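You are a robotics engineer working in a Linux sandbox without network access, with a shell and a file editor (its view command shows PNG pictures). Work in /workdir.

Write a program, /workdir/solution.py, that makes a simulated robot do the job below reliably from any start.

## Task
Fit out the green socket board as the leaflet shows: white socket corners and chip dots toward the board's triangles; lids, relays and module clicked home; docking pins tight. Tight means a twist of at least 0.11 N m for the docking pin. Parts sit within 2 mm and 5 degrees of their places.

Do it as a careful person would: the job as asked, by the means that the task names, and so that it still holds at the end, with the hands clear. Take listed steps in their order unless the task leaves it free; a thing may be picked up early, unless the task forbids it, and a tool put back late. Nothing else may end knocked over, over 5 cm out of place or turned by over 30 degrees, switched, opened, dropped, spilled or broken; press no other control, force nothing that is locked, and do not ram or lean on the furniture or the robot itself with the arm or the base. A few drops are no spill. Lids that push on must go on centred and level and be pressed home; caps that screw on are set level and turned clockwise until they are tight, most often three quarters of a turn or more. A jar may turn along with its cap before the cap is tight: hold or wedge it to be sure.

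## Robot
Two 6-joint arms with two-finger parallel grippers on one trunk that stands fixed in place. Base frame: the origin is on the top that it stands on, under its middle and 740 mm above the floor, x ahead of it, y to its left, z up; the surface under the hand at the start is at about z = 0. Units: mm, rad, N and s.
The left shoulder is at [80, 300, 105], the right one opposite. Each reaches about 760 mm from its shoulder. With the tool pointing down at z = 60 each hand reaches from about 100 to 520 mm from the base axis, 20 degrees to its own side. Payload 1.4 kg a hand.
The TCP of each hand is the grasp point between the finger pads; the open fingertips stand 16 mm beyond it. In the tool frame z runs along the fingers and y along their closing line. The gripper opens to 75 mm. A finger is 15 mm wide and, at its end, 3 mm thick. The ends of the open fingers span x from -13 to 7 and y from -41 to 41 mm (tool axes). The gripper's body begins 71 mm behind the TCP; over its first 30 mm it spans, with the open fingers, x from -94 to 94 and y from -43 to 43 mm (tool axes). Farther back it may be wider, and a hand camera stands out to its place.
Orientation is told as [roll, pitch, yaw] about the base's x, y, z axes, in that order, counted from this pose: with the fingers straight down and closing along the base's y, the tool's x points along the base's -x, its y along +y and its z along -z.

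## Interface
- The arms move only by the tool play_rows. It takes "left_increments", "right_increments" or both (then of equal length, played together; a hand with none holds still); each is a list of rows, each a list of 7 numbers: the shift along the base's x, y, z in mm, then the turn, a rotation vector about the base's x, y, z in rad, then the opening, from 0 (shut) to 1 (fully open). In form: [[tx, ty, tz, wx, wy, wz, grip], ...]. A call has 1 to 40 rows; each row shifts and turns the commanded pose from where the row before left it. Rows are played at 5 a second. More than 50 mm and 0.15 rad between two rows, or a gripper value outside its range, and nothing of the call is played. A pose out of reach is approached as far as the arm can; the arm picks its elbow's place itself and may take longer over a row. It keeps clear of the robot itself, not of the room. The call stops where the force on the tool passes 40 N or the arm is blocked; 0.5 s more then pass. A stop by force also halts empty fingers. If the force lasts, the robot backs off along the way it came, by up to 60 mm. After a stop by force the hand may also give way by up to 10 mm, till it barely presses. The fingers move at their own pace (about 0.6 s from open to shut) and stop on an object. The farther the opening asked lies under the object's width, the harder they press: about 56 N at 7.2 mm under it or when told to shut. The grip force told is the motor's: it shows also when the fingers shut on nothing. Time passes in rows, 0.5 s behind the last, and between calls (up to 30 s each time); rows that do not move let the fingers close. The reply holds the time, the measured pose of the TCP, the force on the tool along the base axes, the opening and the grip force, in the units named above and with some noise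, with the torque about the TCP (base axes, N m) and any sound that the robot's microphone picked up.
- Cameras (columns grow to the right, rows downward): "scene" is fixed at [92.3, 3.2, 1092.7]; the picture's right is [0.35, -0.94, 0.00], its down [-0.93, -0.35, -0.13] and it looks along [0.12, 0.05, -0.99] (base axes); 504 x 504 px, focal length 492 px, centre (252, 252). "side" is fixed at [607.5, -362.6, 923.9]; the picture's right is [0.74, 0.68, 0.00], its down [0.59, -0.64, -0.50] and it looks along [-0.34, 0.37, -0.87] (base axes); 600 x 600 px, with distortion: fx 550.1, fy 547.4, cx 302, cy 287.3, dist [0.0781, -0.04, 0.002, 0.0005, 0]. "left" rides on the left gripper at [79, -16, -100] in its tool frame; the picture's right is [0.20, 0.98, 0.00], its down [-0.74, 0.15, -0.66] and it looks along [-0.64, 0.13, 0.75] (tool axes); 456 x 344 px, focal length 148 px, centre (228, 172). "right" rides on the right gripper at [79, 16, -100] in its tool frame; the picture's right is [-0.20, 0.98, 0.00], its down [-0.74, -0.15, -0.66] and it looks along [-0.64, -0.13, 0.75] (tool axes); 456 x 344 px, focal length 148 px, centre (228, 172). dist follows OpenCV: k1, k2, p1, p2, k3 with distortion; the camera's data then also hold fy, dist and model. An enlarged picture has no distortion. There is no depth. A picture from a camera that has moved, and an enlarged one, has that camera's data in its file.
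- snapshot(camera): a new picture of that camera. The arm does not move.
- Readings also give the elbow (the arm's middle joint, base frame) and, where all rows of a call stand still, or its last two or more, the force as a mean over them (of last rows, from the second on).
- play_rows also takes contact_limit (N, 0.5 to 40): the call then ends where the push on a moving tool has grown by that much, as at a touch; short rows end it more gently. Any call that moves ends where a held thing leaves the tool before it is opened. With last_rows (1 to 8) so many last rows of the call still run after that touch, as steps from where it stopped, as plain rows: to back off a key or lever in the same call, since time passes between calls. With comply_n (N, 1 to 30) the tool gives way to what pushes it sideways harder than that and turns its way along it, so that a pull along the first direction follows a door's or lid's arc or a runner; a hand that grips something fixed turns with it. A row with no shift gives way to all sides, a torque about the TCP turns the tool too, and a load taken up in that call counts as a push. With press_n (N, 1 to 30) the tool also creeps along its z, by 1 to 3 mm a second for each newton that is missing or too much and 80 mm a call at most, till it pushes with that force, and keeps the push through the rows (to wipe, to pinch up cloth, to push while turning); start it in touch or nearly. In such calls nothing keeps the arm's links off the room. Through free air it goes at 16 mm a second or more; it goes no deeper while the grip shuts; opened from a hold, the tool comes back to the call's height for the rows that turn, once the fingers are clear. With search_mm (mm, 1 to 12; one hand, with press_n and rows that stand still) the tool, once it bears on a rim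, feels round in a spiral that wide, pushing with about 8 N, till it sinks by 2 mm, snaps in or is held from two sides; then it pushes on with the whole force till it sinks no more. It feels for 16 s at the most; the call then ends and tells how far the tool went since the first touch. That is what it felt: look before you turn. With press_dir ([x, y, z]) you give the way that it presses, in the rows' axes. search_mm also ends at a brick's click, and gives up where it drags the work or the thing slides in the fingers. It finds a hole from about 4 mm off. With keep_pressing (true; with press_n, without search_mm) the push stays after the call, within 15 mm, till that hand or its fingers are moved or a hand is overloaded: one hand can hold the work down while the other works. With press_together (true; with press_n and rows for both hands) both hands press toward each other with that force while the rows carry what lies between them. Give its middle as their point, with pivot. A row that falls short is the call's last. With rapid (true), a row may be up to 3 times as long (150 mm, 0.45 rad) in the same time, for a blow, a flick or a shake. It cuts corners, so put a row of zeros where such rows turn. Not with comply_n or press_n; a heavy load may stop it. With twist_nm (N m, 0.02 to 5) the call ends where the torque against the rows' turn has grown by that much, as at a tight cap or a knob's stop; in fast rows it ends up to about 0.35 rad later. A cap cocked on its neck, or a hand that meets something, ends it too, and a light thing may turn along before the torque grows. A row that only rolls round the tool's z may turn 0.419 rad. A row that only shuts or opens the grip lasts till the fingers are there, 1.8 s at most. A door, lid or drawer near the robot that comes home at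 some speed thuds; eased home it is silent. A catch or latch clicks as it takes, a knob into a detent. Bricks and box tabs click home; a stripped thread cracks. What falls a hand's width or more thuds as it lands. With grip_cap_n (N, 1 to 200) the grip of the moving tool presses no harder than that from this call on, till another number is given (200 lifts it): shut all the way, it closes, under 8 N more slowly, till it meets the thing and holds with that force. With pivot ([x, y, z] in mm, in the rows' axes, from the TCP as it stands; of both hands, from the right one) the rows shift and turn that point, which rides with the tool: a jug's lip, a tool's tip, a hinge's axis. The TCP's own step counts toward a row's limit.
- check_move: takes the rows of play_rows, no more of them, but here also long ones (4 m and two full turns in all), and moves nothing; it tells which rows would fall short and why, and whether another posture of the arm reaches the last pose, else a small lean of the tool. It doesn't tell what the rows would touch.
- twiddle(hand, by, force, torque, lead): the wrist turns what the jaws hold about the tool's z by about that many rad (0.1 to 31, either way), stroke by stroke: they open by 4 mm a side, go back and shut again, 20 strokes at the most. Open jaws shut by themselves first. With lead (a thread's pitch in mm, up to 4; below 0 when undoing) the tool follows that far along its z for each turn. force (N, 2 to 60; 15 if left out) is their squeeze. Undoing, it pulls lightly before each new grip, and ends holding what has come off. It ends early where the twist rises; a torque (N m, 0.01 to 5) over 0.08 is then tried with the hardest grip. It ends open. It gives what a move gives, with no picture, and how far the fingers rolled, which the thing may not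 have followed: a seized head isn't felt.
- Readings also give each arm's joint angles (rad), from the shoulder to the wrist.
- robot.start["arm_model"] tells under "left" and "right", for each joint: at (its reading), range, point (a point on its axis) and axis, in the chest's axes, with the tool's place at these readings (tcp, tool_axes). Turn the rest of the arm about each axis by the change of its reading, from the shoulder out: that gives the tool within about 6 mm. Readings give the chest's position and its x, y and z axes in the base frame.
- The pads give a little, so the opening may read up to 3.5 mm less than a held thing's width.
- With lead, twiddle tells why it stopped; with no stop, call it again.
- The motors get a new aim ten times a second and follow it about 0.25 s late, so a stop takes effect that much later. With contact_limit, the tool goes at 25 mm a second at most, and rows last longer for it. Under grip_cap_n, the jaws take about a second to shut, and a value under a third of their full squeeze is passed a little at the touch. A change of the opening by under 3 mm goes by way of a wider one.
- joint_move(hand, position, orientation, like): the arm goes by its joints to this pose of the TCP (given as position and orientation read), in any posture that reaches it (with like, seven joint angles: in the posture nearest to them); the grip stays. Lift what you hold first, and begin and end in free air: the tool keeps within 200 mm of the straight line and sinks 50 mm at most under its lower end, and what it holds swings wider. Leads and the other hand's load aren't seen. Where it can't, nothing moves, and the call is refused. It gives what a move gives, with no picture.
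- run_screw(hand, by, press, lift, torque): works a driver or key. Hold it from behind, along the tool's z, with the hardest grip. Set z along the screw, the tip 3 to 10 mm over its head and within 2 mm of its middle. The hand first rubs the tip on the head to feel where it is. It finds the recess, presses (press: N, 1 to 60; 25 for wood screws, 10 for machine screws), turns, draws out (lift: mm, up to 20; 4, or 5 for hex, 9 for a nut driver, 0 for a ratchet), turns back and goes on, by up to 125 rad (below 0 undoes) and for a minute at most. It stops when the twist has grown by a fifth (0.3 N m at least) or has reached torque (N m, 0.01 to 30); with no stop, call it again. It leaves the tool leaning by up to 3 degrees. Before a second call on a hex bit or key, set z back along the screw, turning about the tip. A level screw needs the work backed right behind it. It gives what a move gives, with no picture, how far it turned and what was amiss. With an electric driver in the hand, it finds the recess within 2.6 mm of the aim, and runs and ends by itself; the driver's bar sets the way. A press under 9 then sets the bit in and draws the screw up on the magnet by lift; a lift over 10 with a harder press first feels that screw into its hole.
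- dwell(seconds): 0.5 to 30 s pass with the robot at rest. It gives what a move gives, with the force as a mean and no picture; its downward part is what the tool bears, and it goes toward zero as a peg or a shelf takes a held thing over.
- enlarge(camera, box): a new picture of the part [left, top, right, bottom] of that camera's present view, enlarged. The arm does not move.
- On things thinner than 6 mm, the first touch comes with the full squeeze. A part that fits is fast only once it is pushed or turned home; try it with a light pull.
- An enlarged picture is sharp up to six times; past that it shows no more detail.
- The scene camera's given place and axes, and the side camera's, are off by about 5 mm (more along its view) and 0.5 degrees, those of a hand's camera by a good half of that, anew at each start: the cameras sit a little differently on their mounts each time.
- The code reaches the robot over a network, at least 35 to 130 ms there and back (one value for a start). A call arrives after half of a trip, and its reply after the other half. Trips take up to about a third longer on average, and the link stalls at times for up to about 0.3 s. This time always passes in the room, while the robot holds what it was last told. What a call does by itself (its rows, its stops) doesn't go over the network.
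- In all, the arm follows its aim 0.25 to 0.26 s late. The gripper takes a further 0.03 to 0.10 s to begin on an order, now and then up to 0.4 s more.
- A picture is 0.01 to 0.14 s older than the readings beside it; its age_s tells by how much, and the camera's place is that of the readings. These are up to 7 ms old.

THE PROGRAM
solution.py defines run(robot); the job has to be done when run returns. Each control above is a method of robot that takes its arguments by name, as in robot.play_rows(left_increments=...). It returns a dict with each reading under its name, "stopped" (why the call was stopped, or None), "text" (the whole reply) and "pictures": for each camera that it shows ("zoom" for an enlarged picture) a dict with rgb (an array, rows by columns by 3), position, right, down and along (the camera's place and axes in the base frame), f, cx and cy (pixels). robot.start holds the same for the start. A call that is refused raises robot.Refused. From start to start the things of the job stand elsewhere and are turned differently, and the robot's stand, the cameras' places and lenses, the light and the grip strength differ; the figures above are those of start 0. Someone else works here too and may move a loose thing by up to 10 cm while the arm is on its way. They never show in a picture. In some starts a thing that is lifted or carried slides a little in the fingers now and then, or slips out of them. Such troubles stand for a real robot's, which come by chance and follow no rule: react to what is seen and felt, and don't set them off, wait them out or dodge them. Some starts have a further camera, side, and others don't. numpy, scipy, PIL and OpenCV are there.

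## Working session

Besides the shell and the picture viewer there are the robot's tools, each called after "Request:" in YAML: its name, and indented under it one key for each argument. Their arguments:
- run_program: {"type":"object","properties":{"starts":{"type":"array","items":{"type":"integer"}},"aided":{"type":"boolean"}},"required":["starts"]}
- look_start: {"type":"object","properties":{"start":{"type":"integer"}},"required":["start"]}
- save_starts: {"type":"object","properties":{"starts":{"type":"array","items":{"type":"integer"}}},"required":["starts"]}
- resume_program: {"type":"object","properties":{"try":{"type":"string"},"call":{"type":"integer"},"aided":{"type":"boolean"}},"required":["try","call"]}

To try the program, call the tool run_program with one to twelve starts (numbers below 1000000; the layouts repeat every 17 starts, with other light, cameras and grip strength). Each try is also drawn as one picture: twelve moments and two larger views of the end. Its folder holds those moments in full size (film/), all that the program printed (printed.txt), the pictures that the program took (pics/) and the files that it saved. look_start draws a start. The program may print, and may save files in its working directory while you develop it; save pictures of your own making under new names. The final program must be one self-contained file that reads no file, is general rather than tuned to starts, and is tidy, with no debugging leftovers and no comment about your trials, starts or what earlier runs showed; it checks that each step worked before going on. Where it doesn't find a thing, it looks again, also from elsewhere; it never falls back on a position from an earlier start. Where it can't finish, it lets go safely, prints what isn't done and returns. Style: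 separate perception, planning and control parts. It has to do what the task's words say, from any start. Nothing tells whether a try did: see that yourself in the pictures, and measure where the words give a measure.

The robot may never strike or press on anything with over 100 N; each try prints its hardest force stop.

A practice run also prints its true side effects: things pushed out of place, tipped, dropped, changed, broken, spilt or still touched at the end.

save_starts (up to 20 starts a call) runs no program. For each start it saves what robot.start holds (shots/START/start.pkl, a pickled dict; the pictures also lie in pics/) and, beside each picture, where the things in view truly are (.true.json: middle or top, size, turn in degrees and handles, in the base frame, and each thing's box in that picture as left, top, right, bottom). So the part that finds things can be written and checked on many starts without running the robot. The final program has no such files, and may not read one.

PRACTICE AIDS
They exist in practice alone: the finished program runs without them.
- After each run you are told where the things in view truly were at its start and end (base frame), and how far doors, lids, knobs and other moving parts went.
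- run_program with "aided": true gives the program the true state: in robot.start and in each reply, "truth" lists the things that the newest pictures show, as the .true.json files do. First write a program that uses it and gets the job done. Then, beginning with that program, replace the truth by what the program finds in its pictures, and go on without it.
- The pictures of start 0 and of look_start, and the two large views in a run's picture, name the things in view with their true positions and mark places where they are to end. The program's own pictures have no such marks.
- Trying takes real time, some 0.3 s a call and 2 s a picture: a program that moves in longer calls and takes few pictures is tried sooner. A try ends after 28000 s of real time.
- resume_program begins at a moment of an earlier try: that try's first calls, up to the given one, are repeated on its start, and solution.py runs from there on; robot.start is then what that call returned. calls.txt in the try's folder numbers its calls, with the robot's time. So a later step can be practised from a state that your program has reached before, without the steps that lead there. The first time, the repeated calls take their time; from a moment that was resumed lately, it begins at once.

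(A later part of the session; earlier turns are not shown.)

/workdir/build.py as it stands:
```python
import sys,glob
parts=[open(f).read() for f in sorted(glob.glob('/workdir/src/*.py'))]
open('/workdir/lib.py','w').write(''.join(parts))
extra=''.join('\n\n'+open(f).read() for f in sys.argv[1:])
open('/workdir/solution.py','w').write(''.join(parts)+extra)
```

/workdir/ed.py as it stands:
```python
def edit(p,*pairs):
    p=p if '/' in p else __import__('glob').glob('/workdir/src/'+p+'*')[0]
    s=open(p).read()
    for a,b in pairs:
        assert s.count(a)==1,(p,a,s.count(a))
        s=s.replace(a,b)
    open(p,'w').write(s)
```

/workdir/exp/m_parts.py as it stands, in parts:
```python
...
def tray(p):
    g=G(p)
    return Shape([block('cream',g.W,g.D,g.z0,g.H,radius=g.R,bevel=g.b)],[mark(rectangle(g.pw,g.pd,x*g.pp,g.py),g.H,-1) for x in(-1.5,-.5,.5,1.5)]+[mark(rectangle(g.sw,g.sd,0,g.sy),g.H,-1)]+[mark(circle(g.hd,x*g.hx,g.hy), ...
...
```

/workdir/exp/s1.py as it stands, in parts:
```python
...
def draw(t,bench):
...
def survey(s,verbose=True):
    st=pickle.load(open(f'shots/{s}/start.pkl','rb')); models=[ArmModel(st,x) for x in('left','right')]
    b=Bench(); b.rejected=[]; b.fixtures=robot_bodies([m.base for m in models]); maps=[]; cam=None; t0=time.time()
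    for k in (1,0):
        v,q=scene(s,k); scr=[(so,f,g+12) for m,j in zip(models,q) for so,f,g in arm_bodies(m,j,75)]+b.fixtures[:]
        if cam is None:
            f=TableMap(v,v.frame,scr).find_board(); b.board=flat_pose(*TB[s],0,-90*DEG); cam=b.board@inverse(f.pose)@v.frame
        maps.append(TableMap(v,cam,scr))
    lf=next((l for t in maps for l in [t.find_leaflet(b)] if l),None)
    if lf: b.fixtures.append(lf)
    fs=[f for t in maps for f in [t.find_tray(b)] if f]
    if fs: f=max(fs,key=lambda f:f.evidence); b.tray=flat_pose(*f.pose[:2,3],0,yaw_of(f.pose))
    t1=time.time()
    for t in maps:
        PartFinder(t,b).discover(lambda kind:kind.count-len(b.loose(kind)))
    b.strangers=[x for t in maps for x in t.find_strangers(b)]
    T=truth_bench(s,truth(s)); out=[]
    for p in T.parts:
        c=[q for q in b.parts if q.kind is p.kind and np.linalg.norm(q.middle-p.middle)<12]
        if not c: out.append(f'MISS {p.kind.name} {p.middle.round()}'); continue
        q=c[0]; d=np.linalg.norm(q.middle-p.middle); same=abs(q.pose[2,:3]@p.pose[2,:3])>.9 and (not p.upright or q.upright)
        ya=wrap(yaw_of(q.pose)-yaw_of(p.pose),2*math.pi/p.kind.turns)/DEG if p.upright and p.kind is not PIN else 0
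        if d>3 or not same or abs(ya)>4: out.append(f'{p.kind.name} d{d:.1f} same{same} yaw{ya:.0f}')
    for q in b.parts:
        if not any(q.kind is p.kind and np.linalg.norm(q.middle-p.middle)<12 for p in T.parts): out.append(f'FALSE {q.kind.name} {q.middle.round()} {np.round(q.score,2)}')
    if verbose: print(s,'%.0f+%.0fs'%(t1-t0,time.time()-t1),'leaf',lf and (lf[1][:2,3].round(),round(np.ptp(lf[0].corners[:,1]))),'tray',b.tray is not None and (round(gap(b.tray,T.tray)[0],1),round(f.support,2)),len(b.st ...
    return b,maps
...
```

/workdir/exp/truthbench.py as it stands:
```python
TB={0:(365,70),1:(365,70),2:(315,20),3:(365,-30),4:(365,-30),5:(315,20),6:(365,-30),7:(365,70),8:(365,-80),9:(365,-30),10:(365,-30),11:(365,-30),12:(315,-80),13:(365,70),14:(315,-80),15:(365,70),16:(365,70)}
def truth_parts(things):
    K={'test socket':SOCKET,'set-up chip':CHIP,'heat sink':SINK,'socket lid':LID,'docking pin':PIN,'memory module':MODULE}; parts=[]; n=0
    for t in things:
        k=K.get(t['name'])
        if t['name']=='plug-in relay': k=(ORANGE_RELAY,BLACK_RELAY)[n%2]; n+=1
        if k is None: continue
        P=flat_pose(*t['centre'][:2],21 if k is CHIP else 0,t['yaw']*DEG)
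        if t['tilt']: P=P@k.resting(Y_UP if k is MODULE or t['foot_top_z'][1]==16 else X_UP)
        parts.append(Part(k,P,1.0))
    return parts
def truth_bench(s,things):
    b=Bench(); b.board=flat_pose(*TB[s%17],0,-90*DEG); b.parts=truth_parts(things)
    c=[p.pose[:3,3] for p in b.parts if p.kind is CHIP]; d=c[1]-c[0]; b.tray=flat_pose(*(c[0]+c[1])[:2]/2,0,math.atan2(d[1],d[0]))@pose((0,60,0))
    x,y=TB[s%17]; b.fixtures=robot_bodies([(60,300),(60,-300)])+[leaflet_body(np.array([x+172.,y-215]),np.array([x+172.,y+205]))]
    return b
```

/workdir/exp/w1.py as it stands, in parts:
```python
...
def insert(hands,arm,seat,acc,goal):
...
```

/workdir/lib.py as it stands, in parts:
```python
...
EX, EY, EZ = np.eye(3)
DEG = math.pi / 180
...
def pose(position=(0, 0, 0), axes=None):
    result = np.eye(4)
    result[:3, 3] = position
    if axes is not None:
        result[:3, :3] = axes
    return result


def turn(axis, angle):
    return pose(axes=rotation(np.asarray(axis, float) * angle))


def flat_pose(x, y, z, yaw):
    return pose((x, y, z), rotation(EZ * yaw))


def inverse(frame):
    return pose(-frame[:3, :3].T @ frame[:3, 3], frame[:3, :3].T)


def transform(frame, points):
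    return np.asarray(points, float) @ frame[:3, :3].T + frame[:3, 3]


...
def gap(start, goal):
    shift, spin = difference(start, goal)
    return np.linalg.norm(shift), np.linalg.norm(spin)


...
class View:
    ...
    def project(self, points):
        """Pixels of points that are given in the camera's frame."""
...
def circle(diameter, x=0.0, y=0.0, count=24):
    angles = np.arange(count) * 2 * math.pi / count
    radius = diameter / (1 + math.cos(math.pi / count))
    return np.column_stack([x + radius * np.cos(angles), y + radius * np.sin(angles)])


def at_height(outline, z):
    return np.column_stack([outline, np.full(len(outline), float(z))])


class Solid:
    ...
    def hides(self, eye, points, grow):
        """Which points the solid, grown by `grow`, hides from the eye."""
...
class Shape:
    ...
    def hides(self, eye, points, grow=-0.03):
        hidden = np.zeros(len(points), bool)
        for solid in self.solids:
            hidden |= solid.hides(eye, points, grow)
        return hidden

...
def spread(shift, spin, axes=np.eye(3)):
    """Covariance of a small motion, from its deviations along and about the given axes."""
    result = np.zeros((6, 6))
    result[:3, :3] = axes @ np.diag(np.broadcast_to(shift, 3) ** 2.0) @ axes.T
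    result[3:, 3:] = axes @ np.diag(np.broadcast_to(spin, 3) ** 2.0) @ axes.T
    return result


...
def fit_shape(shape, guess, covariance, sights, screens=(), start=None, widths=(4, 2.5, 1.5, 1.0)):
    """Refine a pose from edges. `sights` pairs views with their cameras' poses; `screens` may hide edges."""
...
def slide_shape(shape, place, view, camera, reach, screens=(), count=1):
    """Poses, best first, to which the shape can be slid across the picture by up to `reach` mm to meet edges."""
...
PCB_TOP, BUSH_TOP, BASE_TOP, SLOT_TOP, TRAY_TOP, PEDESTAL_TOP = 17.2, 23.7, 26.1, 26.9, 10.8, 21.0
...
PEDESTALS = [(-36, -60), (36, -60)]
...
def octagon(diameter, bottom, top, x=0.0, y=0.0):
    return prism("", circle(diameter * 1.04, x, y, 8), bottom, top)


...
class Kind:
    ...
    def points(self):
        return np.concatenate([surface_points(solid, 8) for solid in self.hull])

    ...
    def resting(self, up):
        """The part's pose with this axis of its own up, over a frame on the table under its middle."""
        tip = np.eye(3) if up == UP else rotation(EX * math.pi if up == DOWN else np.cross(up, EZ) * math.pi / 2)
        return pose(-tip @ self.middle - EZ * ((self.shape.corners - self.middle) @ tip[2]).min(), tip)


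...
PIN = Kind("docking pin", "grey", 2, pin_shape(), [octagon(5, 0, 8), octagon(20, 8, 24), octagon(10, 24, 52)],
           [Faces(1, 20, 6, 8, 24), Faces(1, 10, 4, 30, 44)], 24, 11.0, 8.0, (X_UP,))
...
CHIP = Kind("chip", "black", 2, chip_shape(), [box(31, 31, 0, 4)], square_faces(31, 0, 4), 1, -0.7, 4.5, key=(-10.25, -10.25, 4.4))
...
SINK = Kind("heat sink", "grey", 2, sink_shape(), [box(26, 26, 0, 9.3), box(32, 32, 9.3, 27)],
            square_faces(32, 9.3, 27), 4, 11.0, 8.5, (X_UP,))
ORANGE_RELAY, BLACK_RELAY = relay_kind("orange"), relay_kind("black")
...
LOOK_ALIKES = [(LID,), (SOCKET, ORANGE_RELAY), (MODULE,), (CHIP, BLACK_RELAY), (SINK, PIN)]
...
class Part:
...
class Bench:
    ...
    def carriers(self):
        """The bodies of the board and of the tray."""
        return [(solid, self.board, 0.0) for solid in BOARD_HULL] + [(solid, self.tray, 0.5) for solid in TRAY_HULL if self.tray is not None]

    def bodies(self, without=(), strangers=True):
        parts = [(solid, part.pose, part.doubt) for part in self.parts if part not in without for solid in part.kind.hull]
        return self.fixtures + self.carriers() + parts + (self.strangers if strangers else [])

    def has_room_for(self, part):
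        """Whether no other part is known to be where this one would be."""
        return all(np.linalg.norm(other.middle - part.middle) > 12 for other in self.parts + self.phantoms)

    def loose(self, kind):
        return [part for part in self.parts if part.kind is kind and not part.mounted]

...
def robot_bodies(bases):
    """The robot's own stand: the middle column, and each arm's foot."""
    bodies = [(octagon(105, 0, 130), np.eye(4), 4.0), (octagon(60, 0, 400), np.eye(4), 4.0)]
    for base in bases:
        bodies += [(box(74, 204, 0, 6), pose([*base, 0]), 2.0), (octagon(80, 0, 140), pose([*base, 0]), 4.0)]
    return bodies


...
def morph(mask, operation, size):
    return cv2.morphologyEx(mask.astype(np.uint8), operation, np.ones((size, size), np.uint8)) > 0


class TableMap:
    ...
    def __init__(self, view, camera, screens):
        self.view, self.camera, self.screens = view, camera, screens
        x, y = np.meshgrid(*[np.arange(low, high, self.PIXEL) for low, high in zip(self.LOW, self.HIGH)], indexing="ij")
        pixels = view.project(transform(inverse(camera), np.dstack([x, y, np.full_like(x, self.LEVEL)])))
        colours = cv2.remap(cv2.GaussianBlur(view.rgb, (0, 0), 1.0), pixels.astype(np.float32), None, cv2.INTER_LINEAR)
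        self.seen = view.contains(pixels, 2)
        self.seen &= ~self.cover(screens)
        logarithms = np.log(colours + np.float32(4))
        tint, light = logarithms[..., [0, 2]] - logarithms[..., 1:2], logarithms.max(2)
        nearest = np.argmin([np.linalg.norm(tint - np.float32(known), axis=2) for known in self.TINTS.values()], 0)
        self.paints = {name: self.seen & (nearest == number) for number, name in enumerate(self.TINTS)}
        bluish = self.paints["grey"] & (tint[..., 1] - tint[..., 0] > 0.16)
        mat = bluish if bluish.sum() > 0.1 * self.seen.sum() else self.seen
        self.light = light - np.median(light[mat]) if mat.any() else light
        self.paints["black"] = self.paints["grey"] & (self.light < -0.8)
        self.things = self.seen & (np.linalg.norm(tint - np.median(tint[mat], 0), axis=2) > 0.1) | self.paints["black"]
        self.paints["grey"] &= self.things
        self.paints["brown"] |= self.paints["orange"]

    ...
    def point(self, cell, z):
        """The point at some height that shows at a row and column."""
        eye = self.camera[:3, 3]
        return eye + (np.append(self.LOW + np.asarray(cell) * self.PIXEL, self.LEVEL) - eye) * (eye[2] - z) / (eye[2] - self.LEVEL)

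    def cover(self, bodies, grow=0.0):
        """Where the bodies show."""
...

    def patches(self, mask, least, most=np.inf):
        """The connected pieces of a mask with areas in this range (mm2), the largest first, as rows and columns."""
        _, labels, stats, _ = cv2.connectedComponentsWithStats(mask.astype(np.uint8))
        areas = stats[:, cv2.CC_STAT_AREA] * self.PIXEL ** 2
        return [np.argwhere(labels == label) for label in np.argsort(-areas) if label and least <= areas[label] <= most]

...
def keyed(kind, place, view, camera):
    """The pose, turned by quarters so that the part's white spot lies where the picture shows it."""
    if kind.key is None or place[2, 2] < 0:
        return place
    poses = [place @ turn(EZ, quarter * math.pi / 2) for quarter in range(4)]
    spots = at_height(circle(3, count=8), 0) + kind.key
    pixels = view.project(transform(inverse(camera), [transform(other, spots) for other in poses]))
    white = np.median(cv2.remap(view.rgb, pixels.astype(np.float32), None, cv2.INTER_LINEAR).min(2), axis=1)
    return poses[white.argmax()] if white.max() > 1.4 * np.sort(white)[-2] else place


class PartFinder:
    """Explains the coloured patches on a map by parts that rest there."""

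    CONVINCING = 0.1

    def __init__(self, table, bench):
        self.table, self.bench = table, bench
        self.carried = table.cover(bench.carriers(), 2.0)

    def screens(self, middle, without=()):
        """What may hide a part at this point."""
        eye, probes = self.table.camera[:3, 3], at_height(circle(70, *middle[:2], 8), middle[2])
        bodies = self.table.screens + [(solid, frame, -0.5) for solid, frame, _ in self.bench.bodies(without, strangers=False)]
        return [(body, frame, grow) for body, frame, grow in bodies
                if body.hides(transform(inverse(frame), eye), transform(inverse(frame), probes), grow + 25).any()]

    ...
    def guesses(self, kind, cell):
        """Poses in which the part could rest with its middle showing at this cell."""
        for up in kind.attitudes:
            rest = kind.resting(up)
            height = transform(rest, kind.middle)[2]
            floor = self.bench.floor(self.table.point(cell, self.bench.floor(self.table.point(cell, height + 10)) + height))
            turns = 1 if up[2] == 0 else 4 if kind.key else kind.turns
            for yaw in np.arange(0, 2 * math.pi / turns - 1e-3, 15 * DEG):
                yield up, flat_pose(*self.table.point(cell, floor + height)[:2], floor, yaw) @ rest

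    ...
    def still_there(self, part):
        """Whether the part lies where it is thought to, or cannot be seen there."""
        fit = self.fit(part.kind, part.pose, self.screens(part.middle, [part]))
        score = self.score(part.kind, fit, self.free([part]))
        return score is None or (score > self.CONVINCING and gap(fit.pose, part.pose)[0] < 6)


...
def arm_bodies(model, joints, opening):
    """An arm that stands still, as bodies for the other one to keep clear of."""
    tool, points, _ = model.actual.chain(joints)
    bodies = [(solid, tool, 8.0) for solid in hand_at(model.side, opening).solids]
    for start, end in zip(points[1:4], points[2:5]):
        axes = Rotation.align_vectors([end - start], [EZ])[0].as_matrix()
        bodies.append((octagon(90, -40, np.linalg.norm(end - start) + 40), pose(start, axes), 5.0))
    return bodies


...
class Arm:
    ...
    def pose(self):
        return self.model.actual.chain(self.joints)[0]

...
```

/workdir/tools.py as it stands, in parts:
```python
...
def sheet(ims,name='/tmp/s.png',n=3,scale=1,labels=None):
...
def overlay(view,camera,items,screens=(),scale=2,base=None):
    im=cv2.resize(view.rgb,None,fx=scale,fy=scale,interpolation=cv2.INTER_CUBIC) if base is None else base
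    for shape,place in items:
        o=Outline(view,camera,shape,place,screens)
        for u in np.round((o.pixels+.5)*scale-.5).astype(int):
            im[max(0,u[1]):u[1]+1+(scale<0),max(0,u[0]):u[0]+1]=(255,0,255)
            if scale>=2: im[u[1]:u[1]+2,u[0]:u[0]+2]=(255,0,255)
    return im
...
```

View /tmp/s.png

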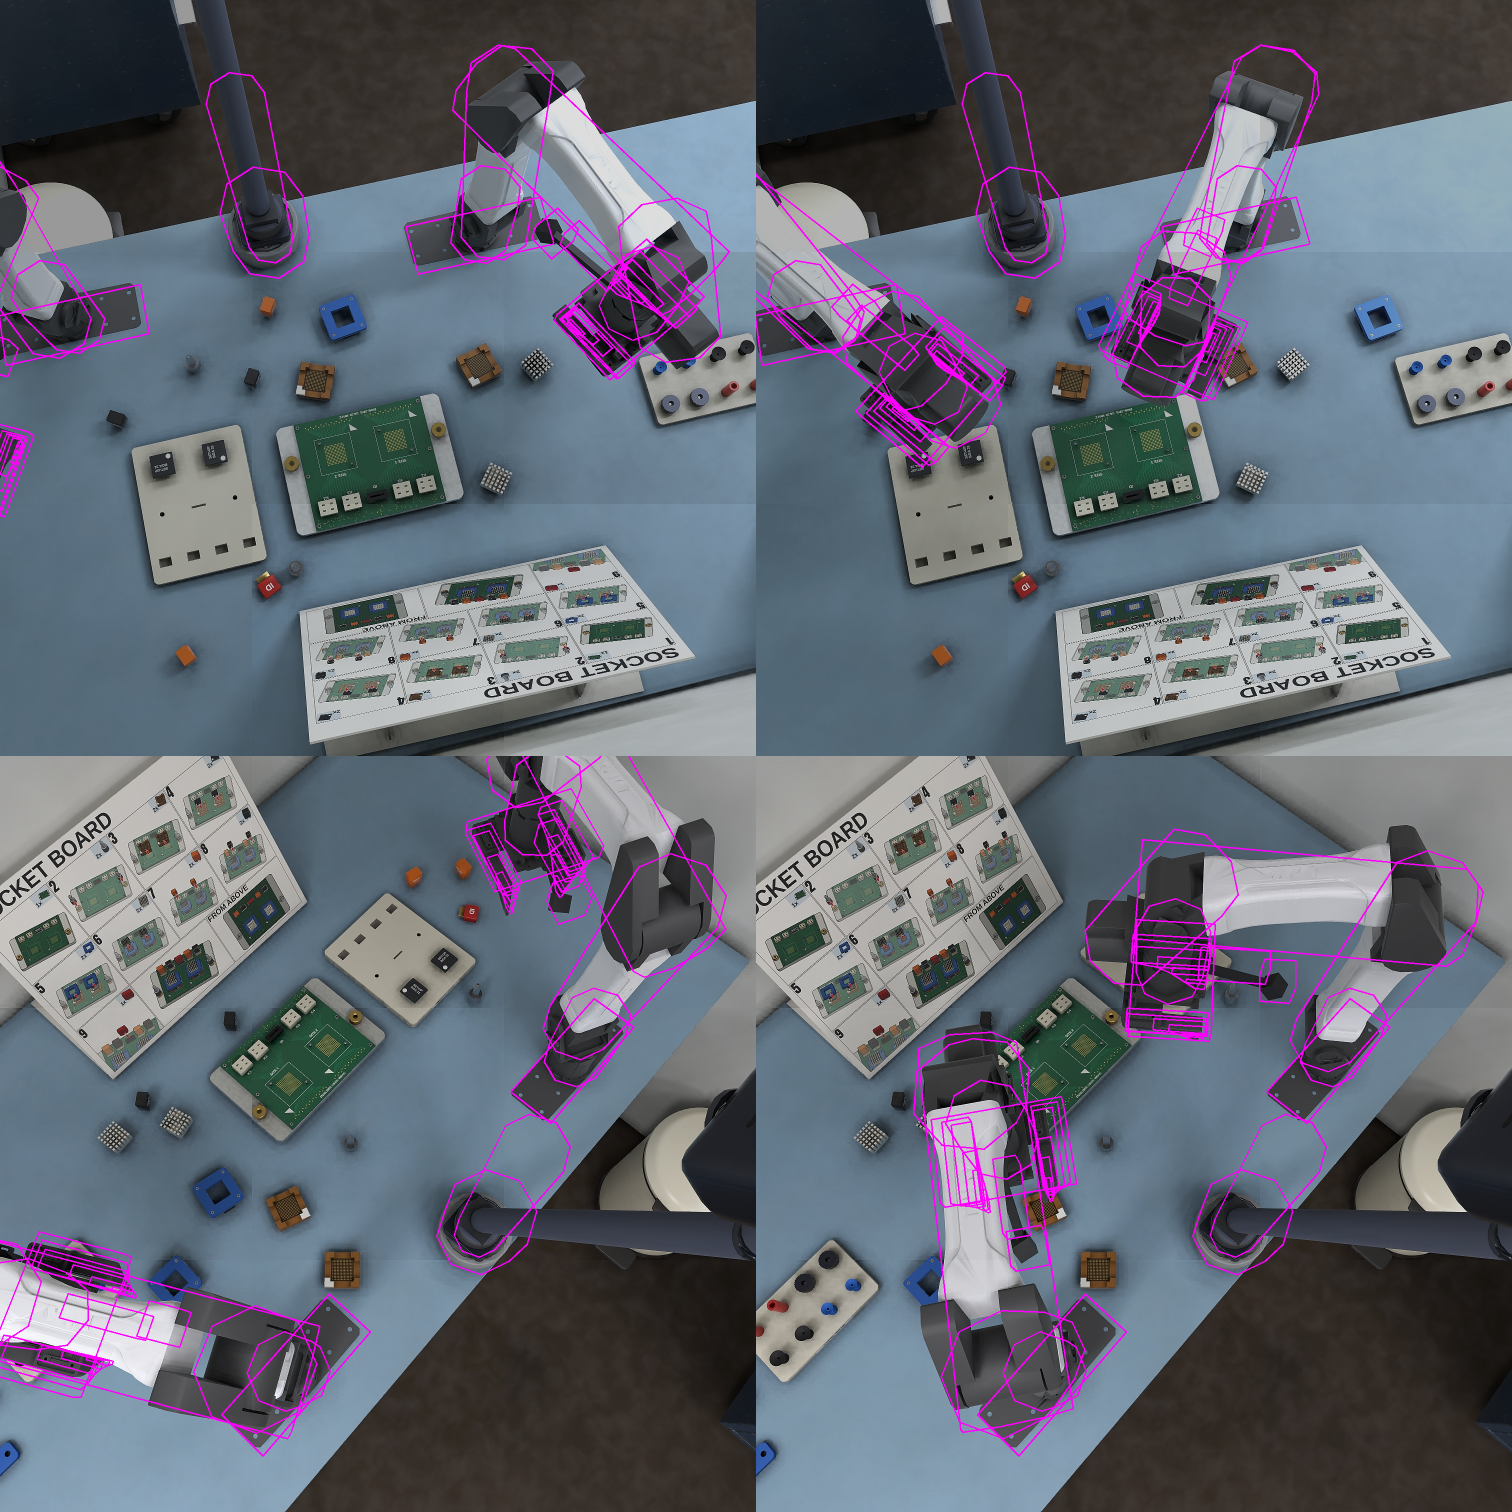

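```bash
cd /workdir && cat > src/47_parts.py <<'E'


# ======================================================================
# Perception: finding the parts on maps of the table
# ======================================================================

def keyed(kind, place, view, camera):
    """The pose, turned by quarters so that the part's white spot lies where the picture shows it."""
    if kind.key is None or place[2, 2] < 0:
        return place
    poses = [place @ turn(EZ, quarter * math.pi / 2) for quarter in range(4)]
    spots = at_height(circle(3, count=8), 0) + kind.key
    pixels = view.project(transform(inverse(camera), [transform(other, spots) for other in poses]))
    white = np.median(cv2.remap(view.rgb, pixels.astype(np.float32), None, cv2.INTER_LINEAR).min(2), axis=1)
    return poses[white.argmax()] if white.max() > 1.4 * np.sort(white)[-2] else place


@dataclass
class Sighting:
    kind: Kind
    fit: Fit
    score: float    # how well its edges and its colour agree with the picture, up to 1
    shown: float    # the share of it that nothing hides

    @property
    def merit(self):
        return self.score * self.shown * math.sqrt(self.fit.length)

    @property
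    def sure(self):
        return self.score > 0.28 and self.fit.support > 0.6 and self.shown > 0.95


class PartFinder:
    """Explains the coloured patches on a map by parts that rest there."""

    CONVINCING = 0.13

    def __init__(self, table, bench, first=None):
        """Parts on the board and on the tray are sought only where the map differs from a `first` one."""
        self.table, self.bench = table, bench
        self.carried = table.cover(bench.carriers(), 4.0)
        self.open = table.within_reach & ~self.carried & ~table.cover(bench.fixtures)
        if first is not None:
            self.open |= self.carried & table.changed_since(first)
        self.pedestals = table.cover([(CHIP.screen, place, 4.0) for place in bench.pedestals()])
        self.explained = {}

    def screens(self, middle, without=()):
        """What may hide a part at this point."""
        eye, probes = self.table.camera[:3, 3], at_height(circle(70, *middle[:2], 8), middle[2])
        bodies = self.table.screens + [(solid, frame, -0.5) for solid, frame, _ in self.bench.bodies(without, strangers=False)]
        return [(body, frame, grow) for body, frame, grow in bodies
                if body.hides(transform(inverse(frame), eye), transform(inverse(frame), probes), grow + 25).any()]

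    def paint(self, kind):
        paints = self.table.paints
        return paints["black"] | (paints["green"] & ~self.carried) if kind is CHIP else paints[kind.paint]

    def free(self, without=()):
        """Where the map shows no known part."""
        return self.table.seen & ~self.table.cover([(part.kind.screen, part.pose, 1.5) for part in self.bench.parts if part not in without])

    def judge(self, kind, fit, free):
        body = [(kind.screen, fit.pose, 0.0)]
        inside, paint = self.table.cover(body), self.paint(kind)
        shown = (inside & free).sum() / (inside.sum() + 1)
        around = self.table.cover(body, 7.0) & ~self.table.cover(body, 2.0) & free
        clutter = np.where(self.carried, paint & (self.open | self.pedestals), self.table.things)
        filled = paint[inside & free].sum() / ((inside & free).sum() + 20)
        return Sighting(kind, fit, fit.support * (filled - clutter[around].sum() / (around.sum() + 20)), shown)

    def guesses(self, kind, cell):
        """Poses in which the part could rest with its middle showing at this cell."""
        for up in kind.attitudes:
            rest = kind.resting(up)
            height = transform(rest, kind.middle)[2]
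            floor = self.bench.floor(self.table.point(cell, self.bench.floor(self.table.point(cell, height + 10)) + height))
            turns = 1 if up[2] == 0 else 4 if kind.key else kind.turns
            for yaw in np.arange(0, 2 * math.pi / turns - 1e-3, 15 * DEG):
                yield up, flat_pose(*self.table.point(cell, floor + height)[:2], floor, yaw) @ rest

    def fit(self, kind, guess, screens, start=None):
        doubt = spread([10, 10, 1.5], [0.5 * DEG, 0.5 * DEG, 10 * DEG])
        return fit_shape(kind.shape, guess, doubt, [(self.table.view, self.table.camera)], screens, start, (3, 2, 1.3, 1.0))

    def explain(self, kind, cells, free):
        """The sighting of a part, resting in any way, that explains a patch best; None if there is none."""
        view, camera, middle = self.table.view, self.table.camera, cells.mean(0)
        reach = 10 + max(0, np.linalg.norm(cells - middle, axis=1).max() * self.table.PIXEL - kind.radius)
        screens, starts = self.screens(self.table.point(middle, 10)), {}
        for up, guess in self.guesses(kind, middle):
            slid = slide_shape(kind.shape, guess, view, camera, reach, screens, 4 if kind is SINK else 1)
            starts.setdefault(up, []).extend((match, guess, start) for match, start in slid)
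        sightings = [self.judge(kind, self.fit(kind, guess, screens, start), free) for found in starts.values()
                     for _, guess, start in sorted(found, key=lambda option: -option[0])[:5 if kind is SINK else 3]]
        return max(sightings, key=lambda seen: seen.merit * (1 if seen.fit.pose[2, 2] > -0.5 else 0.8), default=None)

    def sightings(self, family):
        """Convincing sightings of these look-alike kinds, for the patches that no known part explains."""
        free, found = self.free(), []
        mask = np.any([self.paint(kind) for kind in family], 0) & free & (self.open | self.pedestals & (CHIP in family))
        for cells in self.table.patches(morph(mask, cv2.MORPH_CLOSE, 5), 30 if PIN in family else 120, 7000)[:12]:
            patch = family, len(cells), *cells[0]
            if patch not in self.explained:
                kinds = [CHIP] if self.pedestals[tuple(cells.T)].mean() > 0.5 else family
                options = [seen for kind in kinds for seen in [self.explain(kind, cells, free)] if seen is not None]
                self.explained[patch] = max(options, key=lambda seen: seen.merit, default=None)
            found.append(self.explained[patch])
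        return [seen for seen in found if seen is not None and seen.score > self.CONVINCING and seen.shown > 0.4]

    def part(self, seen):
        return Part(seen.kind, keyed(seen.kind, seen.fit.pose, self.table.view, self.table.camera), 2.0 if seen.sure else 4.0)

    def still_there(self, part):
        """Whether the part lies where it is thought to, or cannot be seen there."""
        seen = self.judge(part.kind, self.fit(part.kind, part.pose, self.screens(part.middle, [part])), self.free([part]))
        return seen.shown < 0.7 or (seen.score > self.CONVINCING and gap(seen.fit.pose, part.pose)[0] < 6)


def discover(finders, bench, missing):
    """Add to the bench the parts that it lacks, the most convincing first; `missing` tells how many of a kind."""
    for family in LOOK_ALIKES:
        while any(missing(kind) > 0 for kind in family):
            options = []
            for finder in finders:
                options += [(seen, part) for seen in finder.sightings(family) if missing(seen.kind) > 0
                            for part in [finder.part(seen)] if bench.has_room_for(part)]
                if any(seen.sure for seen, _ in options):
                    break
            if not options:
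                break
            bench.parts.append(max(options, key=lambda option: (option[0].sure, option[0].score * option[0].shown))[1])
E
python3 - <<'E'
import sys; sys.path.insert(0,'/workdir')
from ed import edit
edit('45_',('''        self.seen &= ~self.cover(screens)
''','''        self.seen &= ~self.cover(screens)
        self.within_reach = (x > 10) & (np.abs(y) < 520) & (np.hypot(x - 60, np.abs(y) - 280) < 600)
'''),('''        logarithms = np.log(colours + np.float32(4))
''','''        self.logarithms = logarithms = np.log(colours + np.float32(4))
'''),('''    def patches(self''','''    def changed_since(self, first):
        """Where the map differs from an earlier one of the same camera."""
        change, both = self.logarithms - first.logarithms, self.seen & first.seen
        return morph(both & (np.abs(change - np.median(change[both], 0)).max(2) > 0.3), cv2.MORPH_OPEN, 3)

    def patches(self'''))
edit('38_',('''    def bodies(self''','''    def pedestals(self):
        """The poses of chips on the tray."""
        return [self.tray @ pose((x, y, PEDESTAL_TOP)) for x, y in PEDESTALS if self.tray is not None]

    def bodies(self'''),('''[(octagon(105, 0, 130), np.eye(4), 4.0), (octagon(60, 0, 400), np.eye(4), 4.0)]''','''[(octagon(105, 0, 130), np.eye(4), 4.0), (octagon(60, 0, 700), turn(EY, -10 * DEG), 4.0)]'''))
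edit('60_',('''        bodies.append((octagon(90, -40, np.linalg.norm(end - start) + 40), pose(start, axes), 5.0))
    return bodies''','''        bodies.append((octagon(90, -40, np.linalg.norm(end - start) + 40), pose(start, axes), 5.0))
    return bodies + [(octagon(150, -60, 75), pose(points[2]), 5.0)]'''))
edit('exp/s1.py',('''    for t in maps:
        PartFinder(t,b).discover(lambda kind:kind.count-len(b.loose(kind)))
''','''    fs_=[PartFinder(t,b) for t in maps]; discover(fs_,b,lambda kind:kind.count-len(b.loose(kind))); b.finders=fs_
    for p in b.parts:
        c=max((x for F in fs_ for x in F.explained.values() if x and x.kind is p.kind and np.linalg.norm(x.fit.pose[:3,3]-p.pose[:3,3])<.01),key=lambda x:x.score); p.score=c.score,c.fit.support
    b.rejected=[(x.kind.name,x.score,x.fit.pose[:3,3]) for F in fs_ for x in F.explained.values() if x and all(np.linalg.norm(transform(x.fit.pose,x.kind.middle)-p.middle)>15 for p in b.parts)]
'''),("g+12) for m,j","g+4) for m,j"))
E
python3 build.py && (./py exp/s1.py 8 11 13 0 > /tmp/a.txt 2>&1 & ./py exp/s1.py 1 2 3 16 > /tmp/b.txt 2>&1; wait); cat /tmp/a.txt /tmp/b.txt
```

```text
Traceback (most recent call last):
  File "/workdir/exp/s1.py", line 46, in <module>
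    b,maps=survey(s); ims.append(draw(maps[0],b))
           ~~~~~~^^^
  File "/workdir/exp/s1.py", line 30, in survey
    PartFinder(t,b).discover(lambda kind:kind.count-len(b.loose(kind)))
    ^^^^^^^^^^^^^^^^^^^^^^^^
AttributeError: 'PartFinder' object has no attribute 'discover'
Traceback (most recent call last):
  File "/workdir/exp/s1.py", line 46, in <module>
    b,maps=survey(s); ims.append(draw(maps[0],b))
           ~~~~~~^^^
  File "/workdir/exp/s1.py", line 30, in survey
    PartFinder(t,b).discover(lambda kind:kind.count-len(b.loose(kind)))
    ^^^^^^^^^^^^^^^^^^^^^^^^
AttributeError: 'PartFinder' object has no attribute 'discover'Traceback (most recent call last):
  File "<stdin>", line 19, in <module>
  File "/workdir/ed.py", line 5, in edit
    assert s.count(a)==1,(p,a,s.count(a))
           ^^^^^^^^^^^^^
AssertionError: ('/workdir/src/60_clearance.py', '        bodies.append((octagon(90, -40, np.linalg.norm(end - start) + 40), pose(start, axes), 5.0))\n    return bodies', 0)
```

```bash
cd /workdir && grep -n "^def \|^class " src/60_* src/62_*; python3 - <<'E'
import sys; sys.path.insert(0,'/workdir')
from ed import edit
edit('62_',('''        bodies.append((octagon(90, -40, np.linalg.norm(end - start) + 40), pose(start, axes), 5.0))
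    return bodies''','''        bodies.append((octagon(90, -40, np.linalg.norm(end - start) + 40), pose(start, axes), 5.0))
    return bodies + [(octagon(150, -60, 75), pose(points[2]), 5.0)]'''))
edit('exp/s1.py',('''    for t in maps:
        PartFinder(t,b).discover(lambda kind:kind.count-len(b.loose(kind)))
''','''    fs_=[PartFinder(t,b) for t in maps]; discover(fs_,b,lambda kind:kind.count-len(b.loose(kind))); b.finders=fs_
    for p in b.parts:
        c=max((x for F in fs_ for x in F.explained.values() if x and x.kind is p.kind and np.linalg.norm(x.fit.pose[:3,3]-p.pose[:3,3])<.01),key=lambda x:x.score); p.score=c.score,c.fit.support
    b.rejected=[(x.kind.name,x.score,x.fit.pose[:3,3]) for F in fs_ for x in F.explained.values() if x and all(np.linalg.norm(transform(x.fit.pose,x.kind.middle)-p.middle)>15 for p in b.parts)]
'''),("g+12) for m,j","g+4) for m,j"))
E
python3 build.py && (./py exp/s1.py 8 11 13 0 > /tmp/a.txt 2>&1 & ./py exp/s1.py 1 2 3 16 > /tmp/b.txt 2>&1; wait); cat /tmp/a.txt /tmp/b.txt
```

```text
src/60_clearance.py:12:class Hand:
src/60_clearance.py:33:def _hand(side, opening):
src/60_clearance.py:37:def hand_at(side, opening):
src/60_clearance.py:41:def arm_balls(points):
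src/60_clearance.py:48:class Clutter:
src/62_routes.py:3:def arm_bodies(model, joints, opening):
src/62_routes.py:13:class Mover:
src/62_routes.py:87:def joint_steps(arm, route, shift, spin):
8 4+61s leaf (array([550., -81.]), 421) tray (np.float64(2.0), np.float64(0.83)) 12 ['MISS black relay [ 124. -335.    8.]', 'module d3.5 sameTrue yaw0']
11 4+64s leaf (array([540., -29.]), 419) tray (np.float64(1.2), np.float64(0.92)) 31 ['MISS chip [ 217. -228.   23.]', 'MISS chip [ 214. -300.   23.]']
13 3+52s leaf (array([532.,  71.]), 421) tray (np.float64(1.5), np.float64(0.84)) 31 ['MISS docking pin [267. -45.  10.]']
0 3+55s leaf (array([548.,  71.]), 421) tray (np.float64(0.9), np.float64(0.78)) 19 ['heat sink d6.1 sameTrue yaw-0', 'MISS docking pin [141. 128.  26.]', 'black relay d6.0 sameFalse yaw0']
lid score [0.6  0.61 0.64] support [0.74 0.79] rejected [(-0.08, 11.0, 327.0, 395.0, 18.0), (-0.07, 8.0, 333.0, 346.0, 18.0)]
socket score [0.3  0.35 0.52] support [0.69 0.73] rejected []
orange relay score [0.29 0.31 0.33] support [0.67 0.72] rejected []
module score [0.33 0.35 0.4 ] support [0.64 0.72] rejected []
chip score [0.47 0.48 0.5 ] support [0.76 0.81] rejected [(-0.04, 8.0, 83.0, 70.0, 4.0), (-0.03, 13.0, 396.0, 203.0, 4.0), (0.02, 11.0, 404.0, 145.0, 0.0)]
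black relay score [0.31 0.37 0.45] support [0.61 0.7 ] rejected [(0.04, 11.0, 398.0, 459.0, 8.0), (0.12, 11.0, 466.0, 209.0, 11.0), (0.41, 8.0, 443.0, 54.0, 0.0)]
heat sink score [0.34 0.49 0.61] support [0.64 0.73] rejected [(0.23, 13.0, 277.0, -51.0, 16.0), (0.24, 13.0, 274.0, -37.0, 16.0), (0.35, 8.0, 479.0, 87.0, 27.0)]
docking pin score [0.17 0.2  0.26] support [0.62 0.65] rejected [(0.05, 0.0, 456.0, 323.0, 10.0), (0.06, 11.0, 466.0, -188.0, 0.0), (0.09, 11.0, 456.0, -14.0, 10.0)]
1 4+73s leaf (array([549.,  70.]), 422) tray (np.float64(0.5), np.float64(0.9)) 31 ['heat sink d6.4 sameFalse yaw-0']
2 3+29s leaf (array([504.,  39.]), 420) tray (np.float64(1.8), np.float64(0.9)) 26 ['MISS socket [174. 380.   8.]']
3 3+25s leaf (array([550., -31.]), 421) tray (np.float64(1.3), np.float64(0.9)) 9 ['MISS lid [256. 324.   9.]', 'MISS docking pin [ 232. -284.   26.]', 'FALSE lid [269. 322.   9.] [0.13 0.29]', 'FALSE docking pin [ 494. -252.   10.] [0.41 0.53]']
16 3+58s leaf (array([542., 145.]), 421) tray (np.float64(0.4), np.float64(0.77)) 16 ['MISS docking pin [ 172. -139.   26.]', 'MISS orange relay [114. -19.  15.]']
lid score [0.13 0.45 0.63] support [0.29 0.79] rejected [(-0.1, 16.0, 329.0, 493.0, 18.0), (-0.09, 2.0, 279.0, 445.0, 18.0), (-0.08, 3.0, 320.0, 396.0, 18.0)]
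socket score [0.24 0.26 0.56] support [0.75 0.76] rejected [(0.03, 16.0, 113.0, -18.0, 0.0), (0.03, 16.0, 115.0, -30.0, 0.0)]
orange relay score [0.29 0.31 0.35] support [0.62 0.69] rejected []
module score [0.43 0.43 0.45] support [0.74 0.77] rejected []
black relay score [0.47 0.47 0.48] support [0.67 0.72] rejected [(0.07, 16.0, 296.0, 320.0, 0.0), (0.22, 1.0, 301.0, 314.0, 0.0), (0.23, 16.0, 260.0, 15.0, 0.0)]
chip score [0.46 0.47 0.48] support [0.73 0.77] rejected []
heat sink score [0.41 0.52 0.66] support [0.59 0.76] rejected [(0.19, 16.0, 265.0, 34.0, 16.0), (0.24, 16.0, 446.0, 209.0, 16.0), (0.27, 16.0, 253.0, 18.0, 0.0)]
docking pin score [0.18 0.2  0.28] support [0.53 0.67] rejected [(0.1, 3.0, 228.0, -278.0, 0.0), (0.18, 3.0, 232.0, -284.0, 0.0), (0.25, 1.0, 406.0, 194.0, 10.0)]
```

```bash
cd /workdir && python3 - <<'E'
import sys; sys.path.insert(0,'/workdir')
from ed import edit
edit('47_',('''            patch = family, len(cells), *cells[0]
            if patch not in self.explained:
                kinds = [CHIP] if self.pedestals[tuple(cells.T)].mean() > 0.5 else family
                options = [seen for kind in kinds for seen in [self.explain(kind, cells, free)] if seen is not None]
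                self.explained[patch] = max(options, key=lambda seen: seen.merit, default=None)
            found.append(self.explained[patch])
''','''            options = []
            for kind in [CHIP] if self.pedestals[tuple(cells.T)].mean() > 0.5 else family:
                patch = kind, len(cells), *cells[0]
                if patch not in self.explained:
                    self.explained[patch] = self.explain(kind, cells, free)
                options.append(self.explained[patch])
            found.append(max(filter(None, options), key=lambda seen: seen.merit, default=None))
'''),('finder.sightings(family) if','finder.sightings([kind for kind in family if missing(kind) > 0]) if'))
E
python3 build.py; cat > /tmp/v.py <<'E'
from s1 import *
import cProfile,pstats
ims=[];lab=[]
for s,kinds,xys in [(16,(ORANGE_RELAY,PIN),((114,-19),(172,-139))),(11,(CHIP,),((217,-228),)),(0,(PIN,BLACK_RELAY),((141,128),(277,-61)))]:
    if s==16:
        pr=cProfile.Profile(); b,maps=pr.runcall(survey,s); pstats.Stats(pr).sort_stats('cumtime').print_stats(22)
    else: b,maps=survey(s)
    F=b.finders[0]; t=maps[0]; D=draw(t,b)[::-1,::-1]
    for kind,xy in zip(kinds,xys):
        c=t.cells(np.array([[*xy,15.]]))[0].astype(int); ims.append(cv2.resize(D[c[0]-40:c[0]+40,c[1]-40:c[1]+40],None,fx=4,fy=4,interpolation=0)); lab.append(kind.name)
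        E=[x for x in F.explained.values() if x and np.linalg.norm(x.fit.pose[:2,3]-xy)<30]
        print(s,xy,[(x.kind.name,round(x.score,2),round(x.fit.support,2),round(x.shown,2),round(x.fit.length)) for x in E],len(F.screens(np.array([*xy,10]))))
        u=t.view.project(transform(inverse(t.camera),np.array([*xy,15.]))).astype(int)
        o=overlay(t.view,t.camera,[(x.kind.shape,x.fit.pose) for x in E if x.kind is kind],scale=1); ims.append(cv2.resize(o[u[1]-53:u[1]+53,u[0]-53:u[0]+53],None,fx=3,fy=3)); lab.append('')
sheet(ims,n=4,labels=lab)
E
./py /tmp/v.py 2>&1 | cut -c1-250
```

```text
16 4+42s leaf (array([542., 145.]), 421) tray (np.float64(0.4), np.float64(0.77)) 16 ['MISS docking pin [ 172. -139.   26.]', 'MISS orange relay [114. -19.  15.]', 'FALSE docking pin [299. 312.  26.] [0.14 0.43]']
         3621963 function calls (3621896 primitive calls) in 45.795 seconds

   Ordered by: cumulative time
   List reduced from 564 to 22 due to restriction <22>

   ncalls  tottime  percall  cumtime  percall filename:lineno(function)
        1    0.001    0.001   45.795   45.795 /workdir/exp/s1.py:16(survey)
        1    0.000    0.000   41.946   41.946 /workdir/lib.py:1107(discover)
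       20    0.019    0.001   41.938    2.097 /workdir/lib.py:1084(sightings)
       62    0.659    0.011   41.754    0.673 /workdir/lib.py:1072(explain)
     2091    3.156    0.002   26.957    0.013 /workdir/lib.py:479(slide_shape)
     4122    0.525    0.000   18.939    0.005 /workdir/lib.py:407(__init__)
     1984    0.038    0.000   15.490    0.008 /workdir/lib.py:221(edge_fields)
    81031    4.557    0.000   15.412    0.000 /workdir/lib.py:275(hides)
      508    0.663    0.001   15.406    0.030 /workdir/lib.py:451(fit_shape)
     4122    0.267    0.000   13.913    0.003 /workdir/lib.py:365(visible)
      488    0.006    0.000   13.680    0.028 /workdir/lib.py:1068(fit)
     4122    0.088    0.000   13.055    0.003 /workdir/lib.py:359(hides)
   226884   12.789    0.000   12.789    0.000 {method 'reduce' of 'numpy.ufunc' objects}
    81778    0.044    0.000    5.506    0.000 {method 'max' of 'numpy.ndarray' objects}
    83239    0.043    0.000    5.419    0.000 {method 'min' of 'numpy.ndarray' objects}
        3    0.001    0.000    3.190    1.063 /workdir/lib.py:940(find_slab)
       20    0.008    0.000    3.171    0.159 /workdir/lib.py:502(search_shape)
     2022    0.744    0.000    2.218    0.001 /workdir/lib.py:434(profiles)


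16 (114, -19) [('socket', np.float64(0.03), np.float64(0.21), np.float64(1.0), 885), ('orange relay', np.float64(0.0), np.float64(0.4), np.float64(1.0), 302), ('heat sink', np.float64(0.05), np.float64(0.26), np.float64(1.0), 1506), ('docking pin', n
16 (172, -139) [('heat sink', np.float64(0.05), np.float64(0.32), np.float64(1.0), 1401), ('docking pin', np.float64(0.07), np.float64(0.37), np.float64(1.0), 205)] 0
11 3+36s leaf (array([540., -29.]), 419) tray (np.float64(1.2), np.float64(0.92)) 31 ['MISS chip [ 217. -228.   23.]', 'MISS chip [ 214. -300.   23.]']
11 (217, -228) [] 6
0 2+23s leaf (array([548.,  71.]), 421) tray (np.float64(0.9), np.float64(0.78)) 19 ['heat sink d6.1 sameTrue yaw-0', 'MISS docking pin [141. 128.  26.]', 'black relay d6.0 sameFalse yaw0', 'FALSE docking pin [299. -55.  10.] [0.21 0.77]']
0 (141, 128) [('heat sink', np.float64(0.06), np.float64(0.31), np.float64(1.0), 1487), ('docking pin', np.float64(0.13), np.float64(0.48), np.float64(1.0), 176)] 0
0 (277, -61) [('chip', np.float64(0.17), np.float64(0.43), np.float64(1.0), 395), ('black relay', np.float64(0.41), np.float64(0.61), np.float64(1.0), 208)] 8
```

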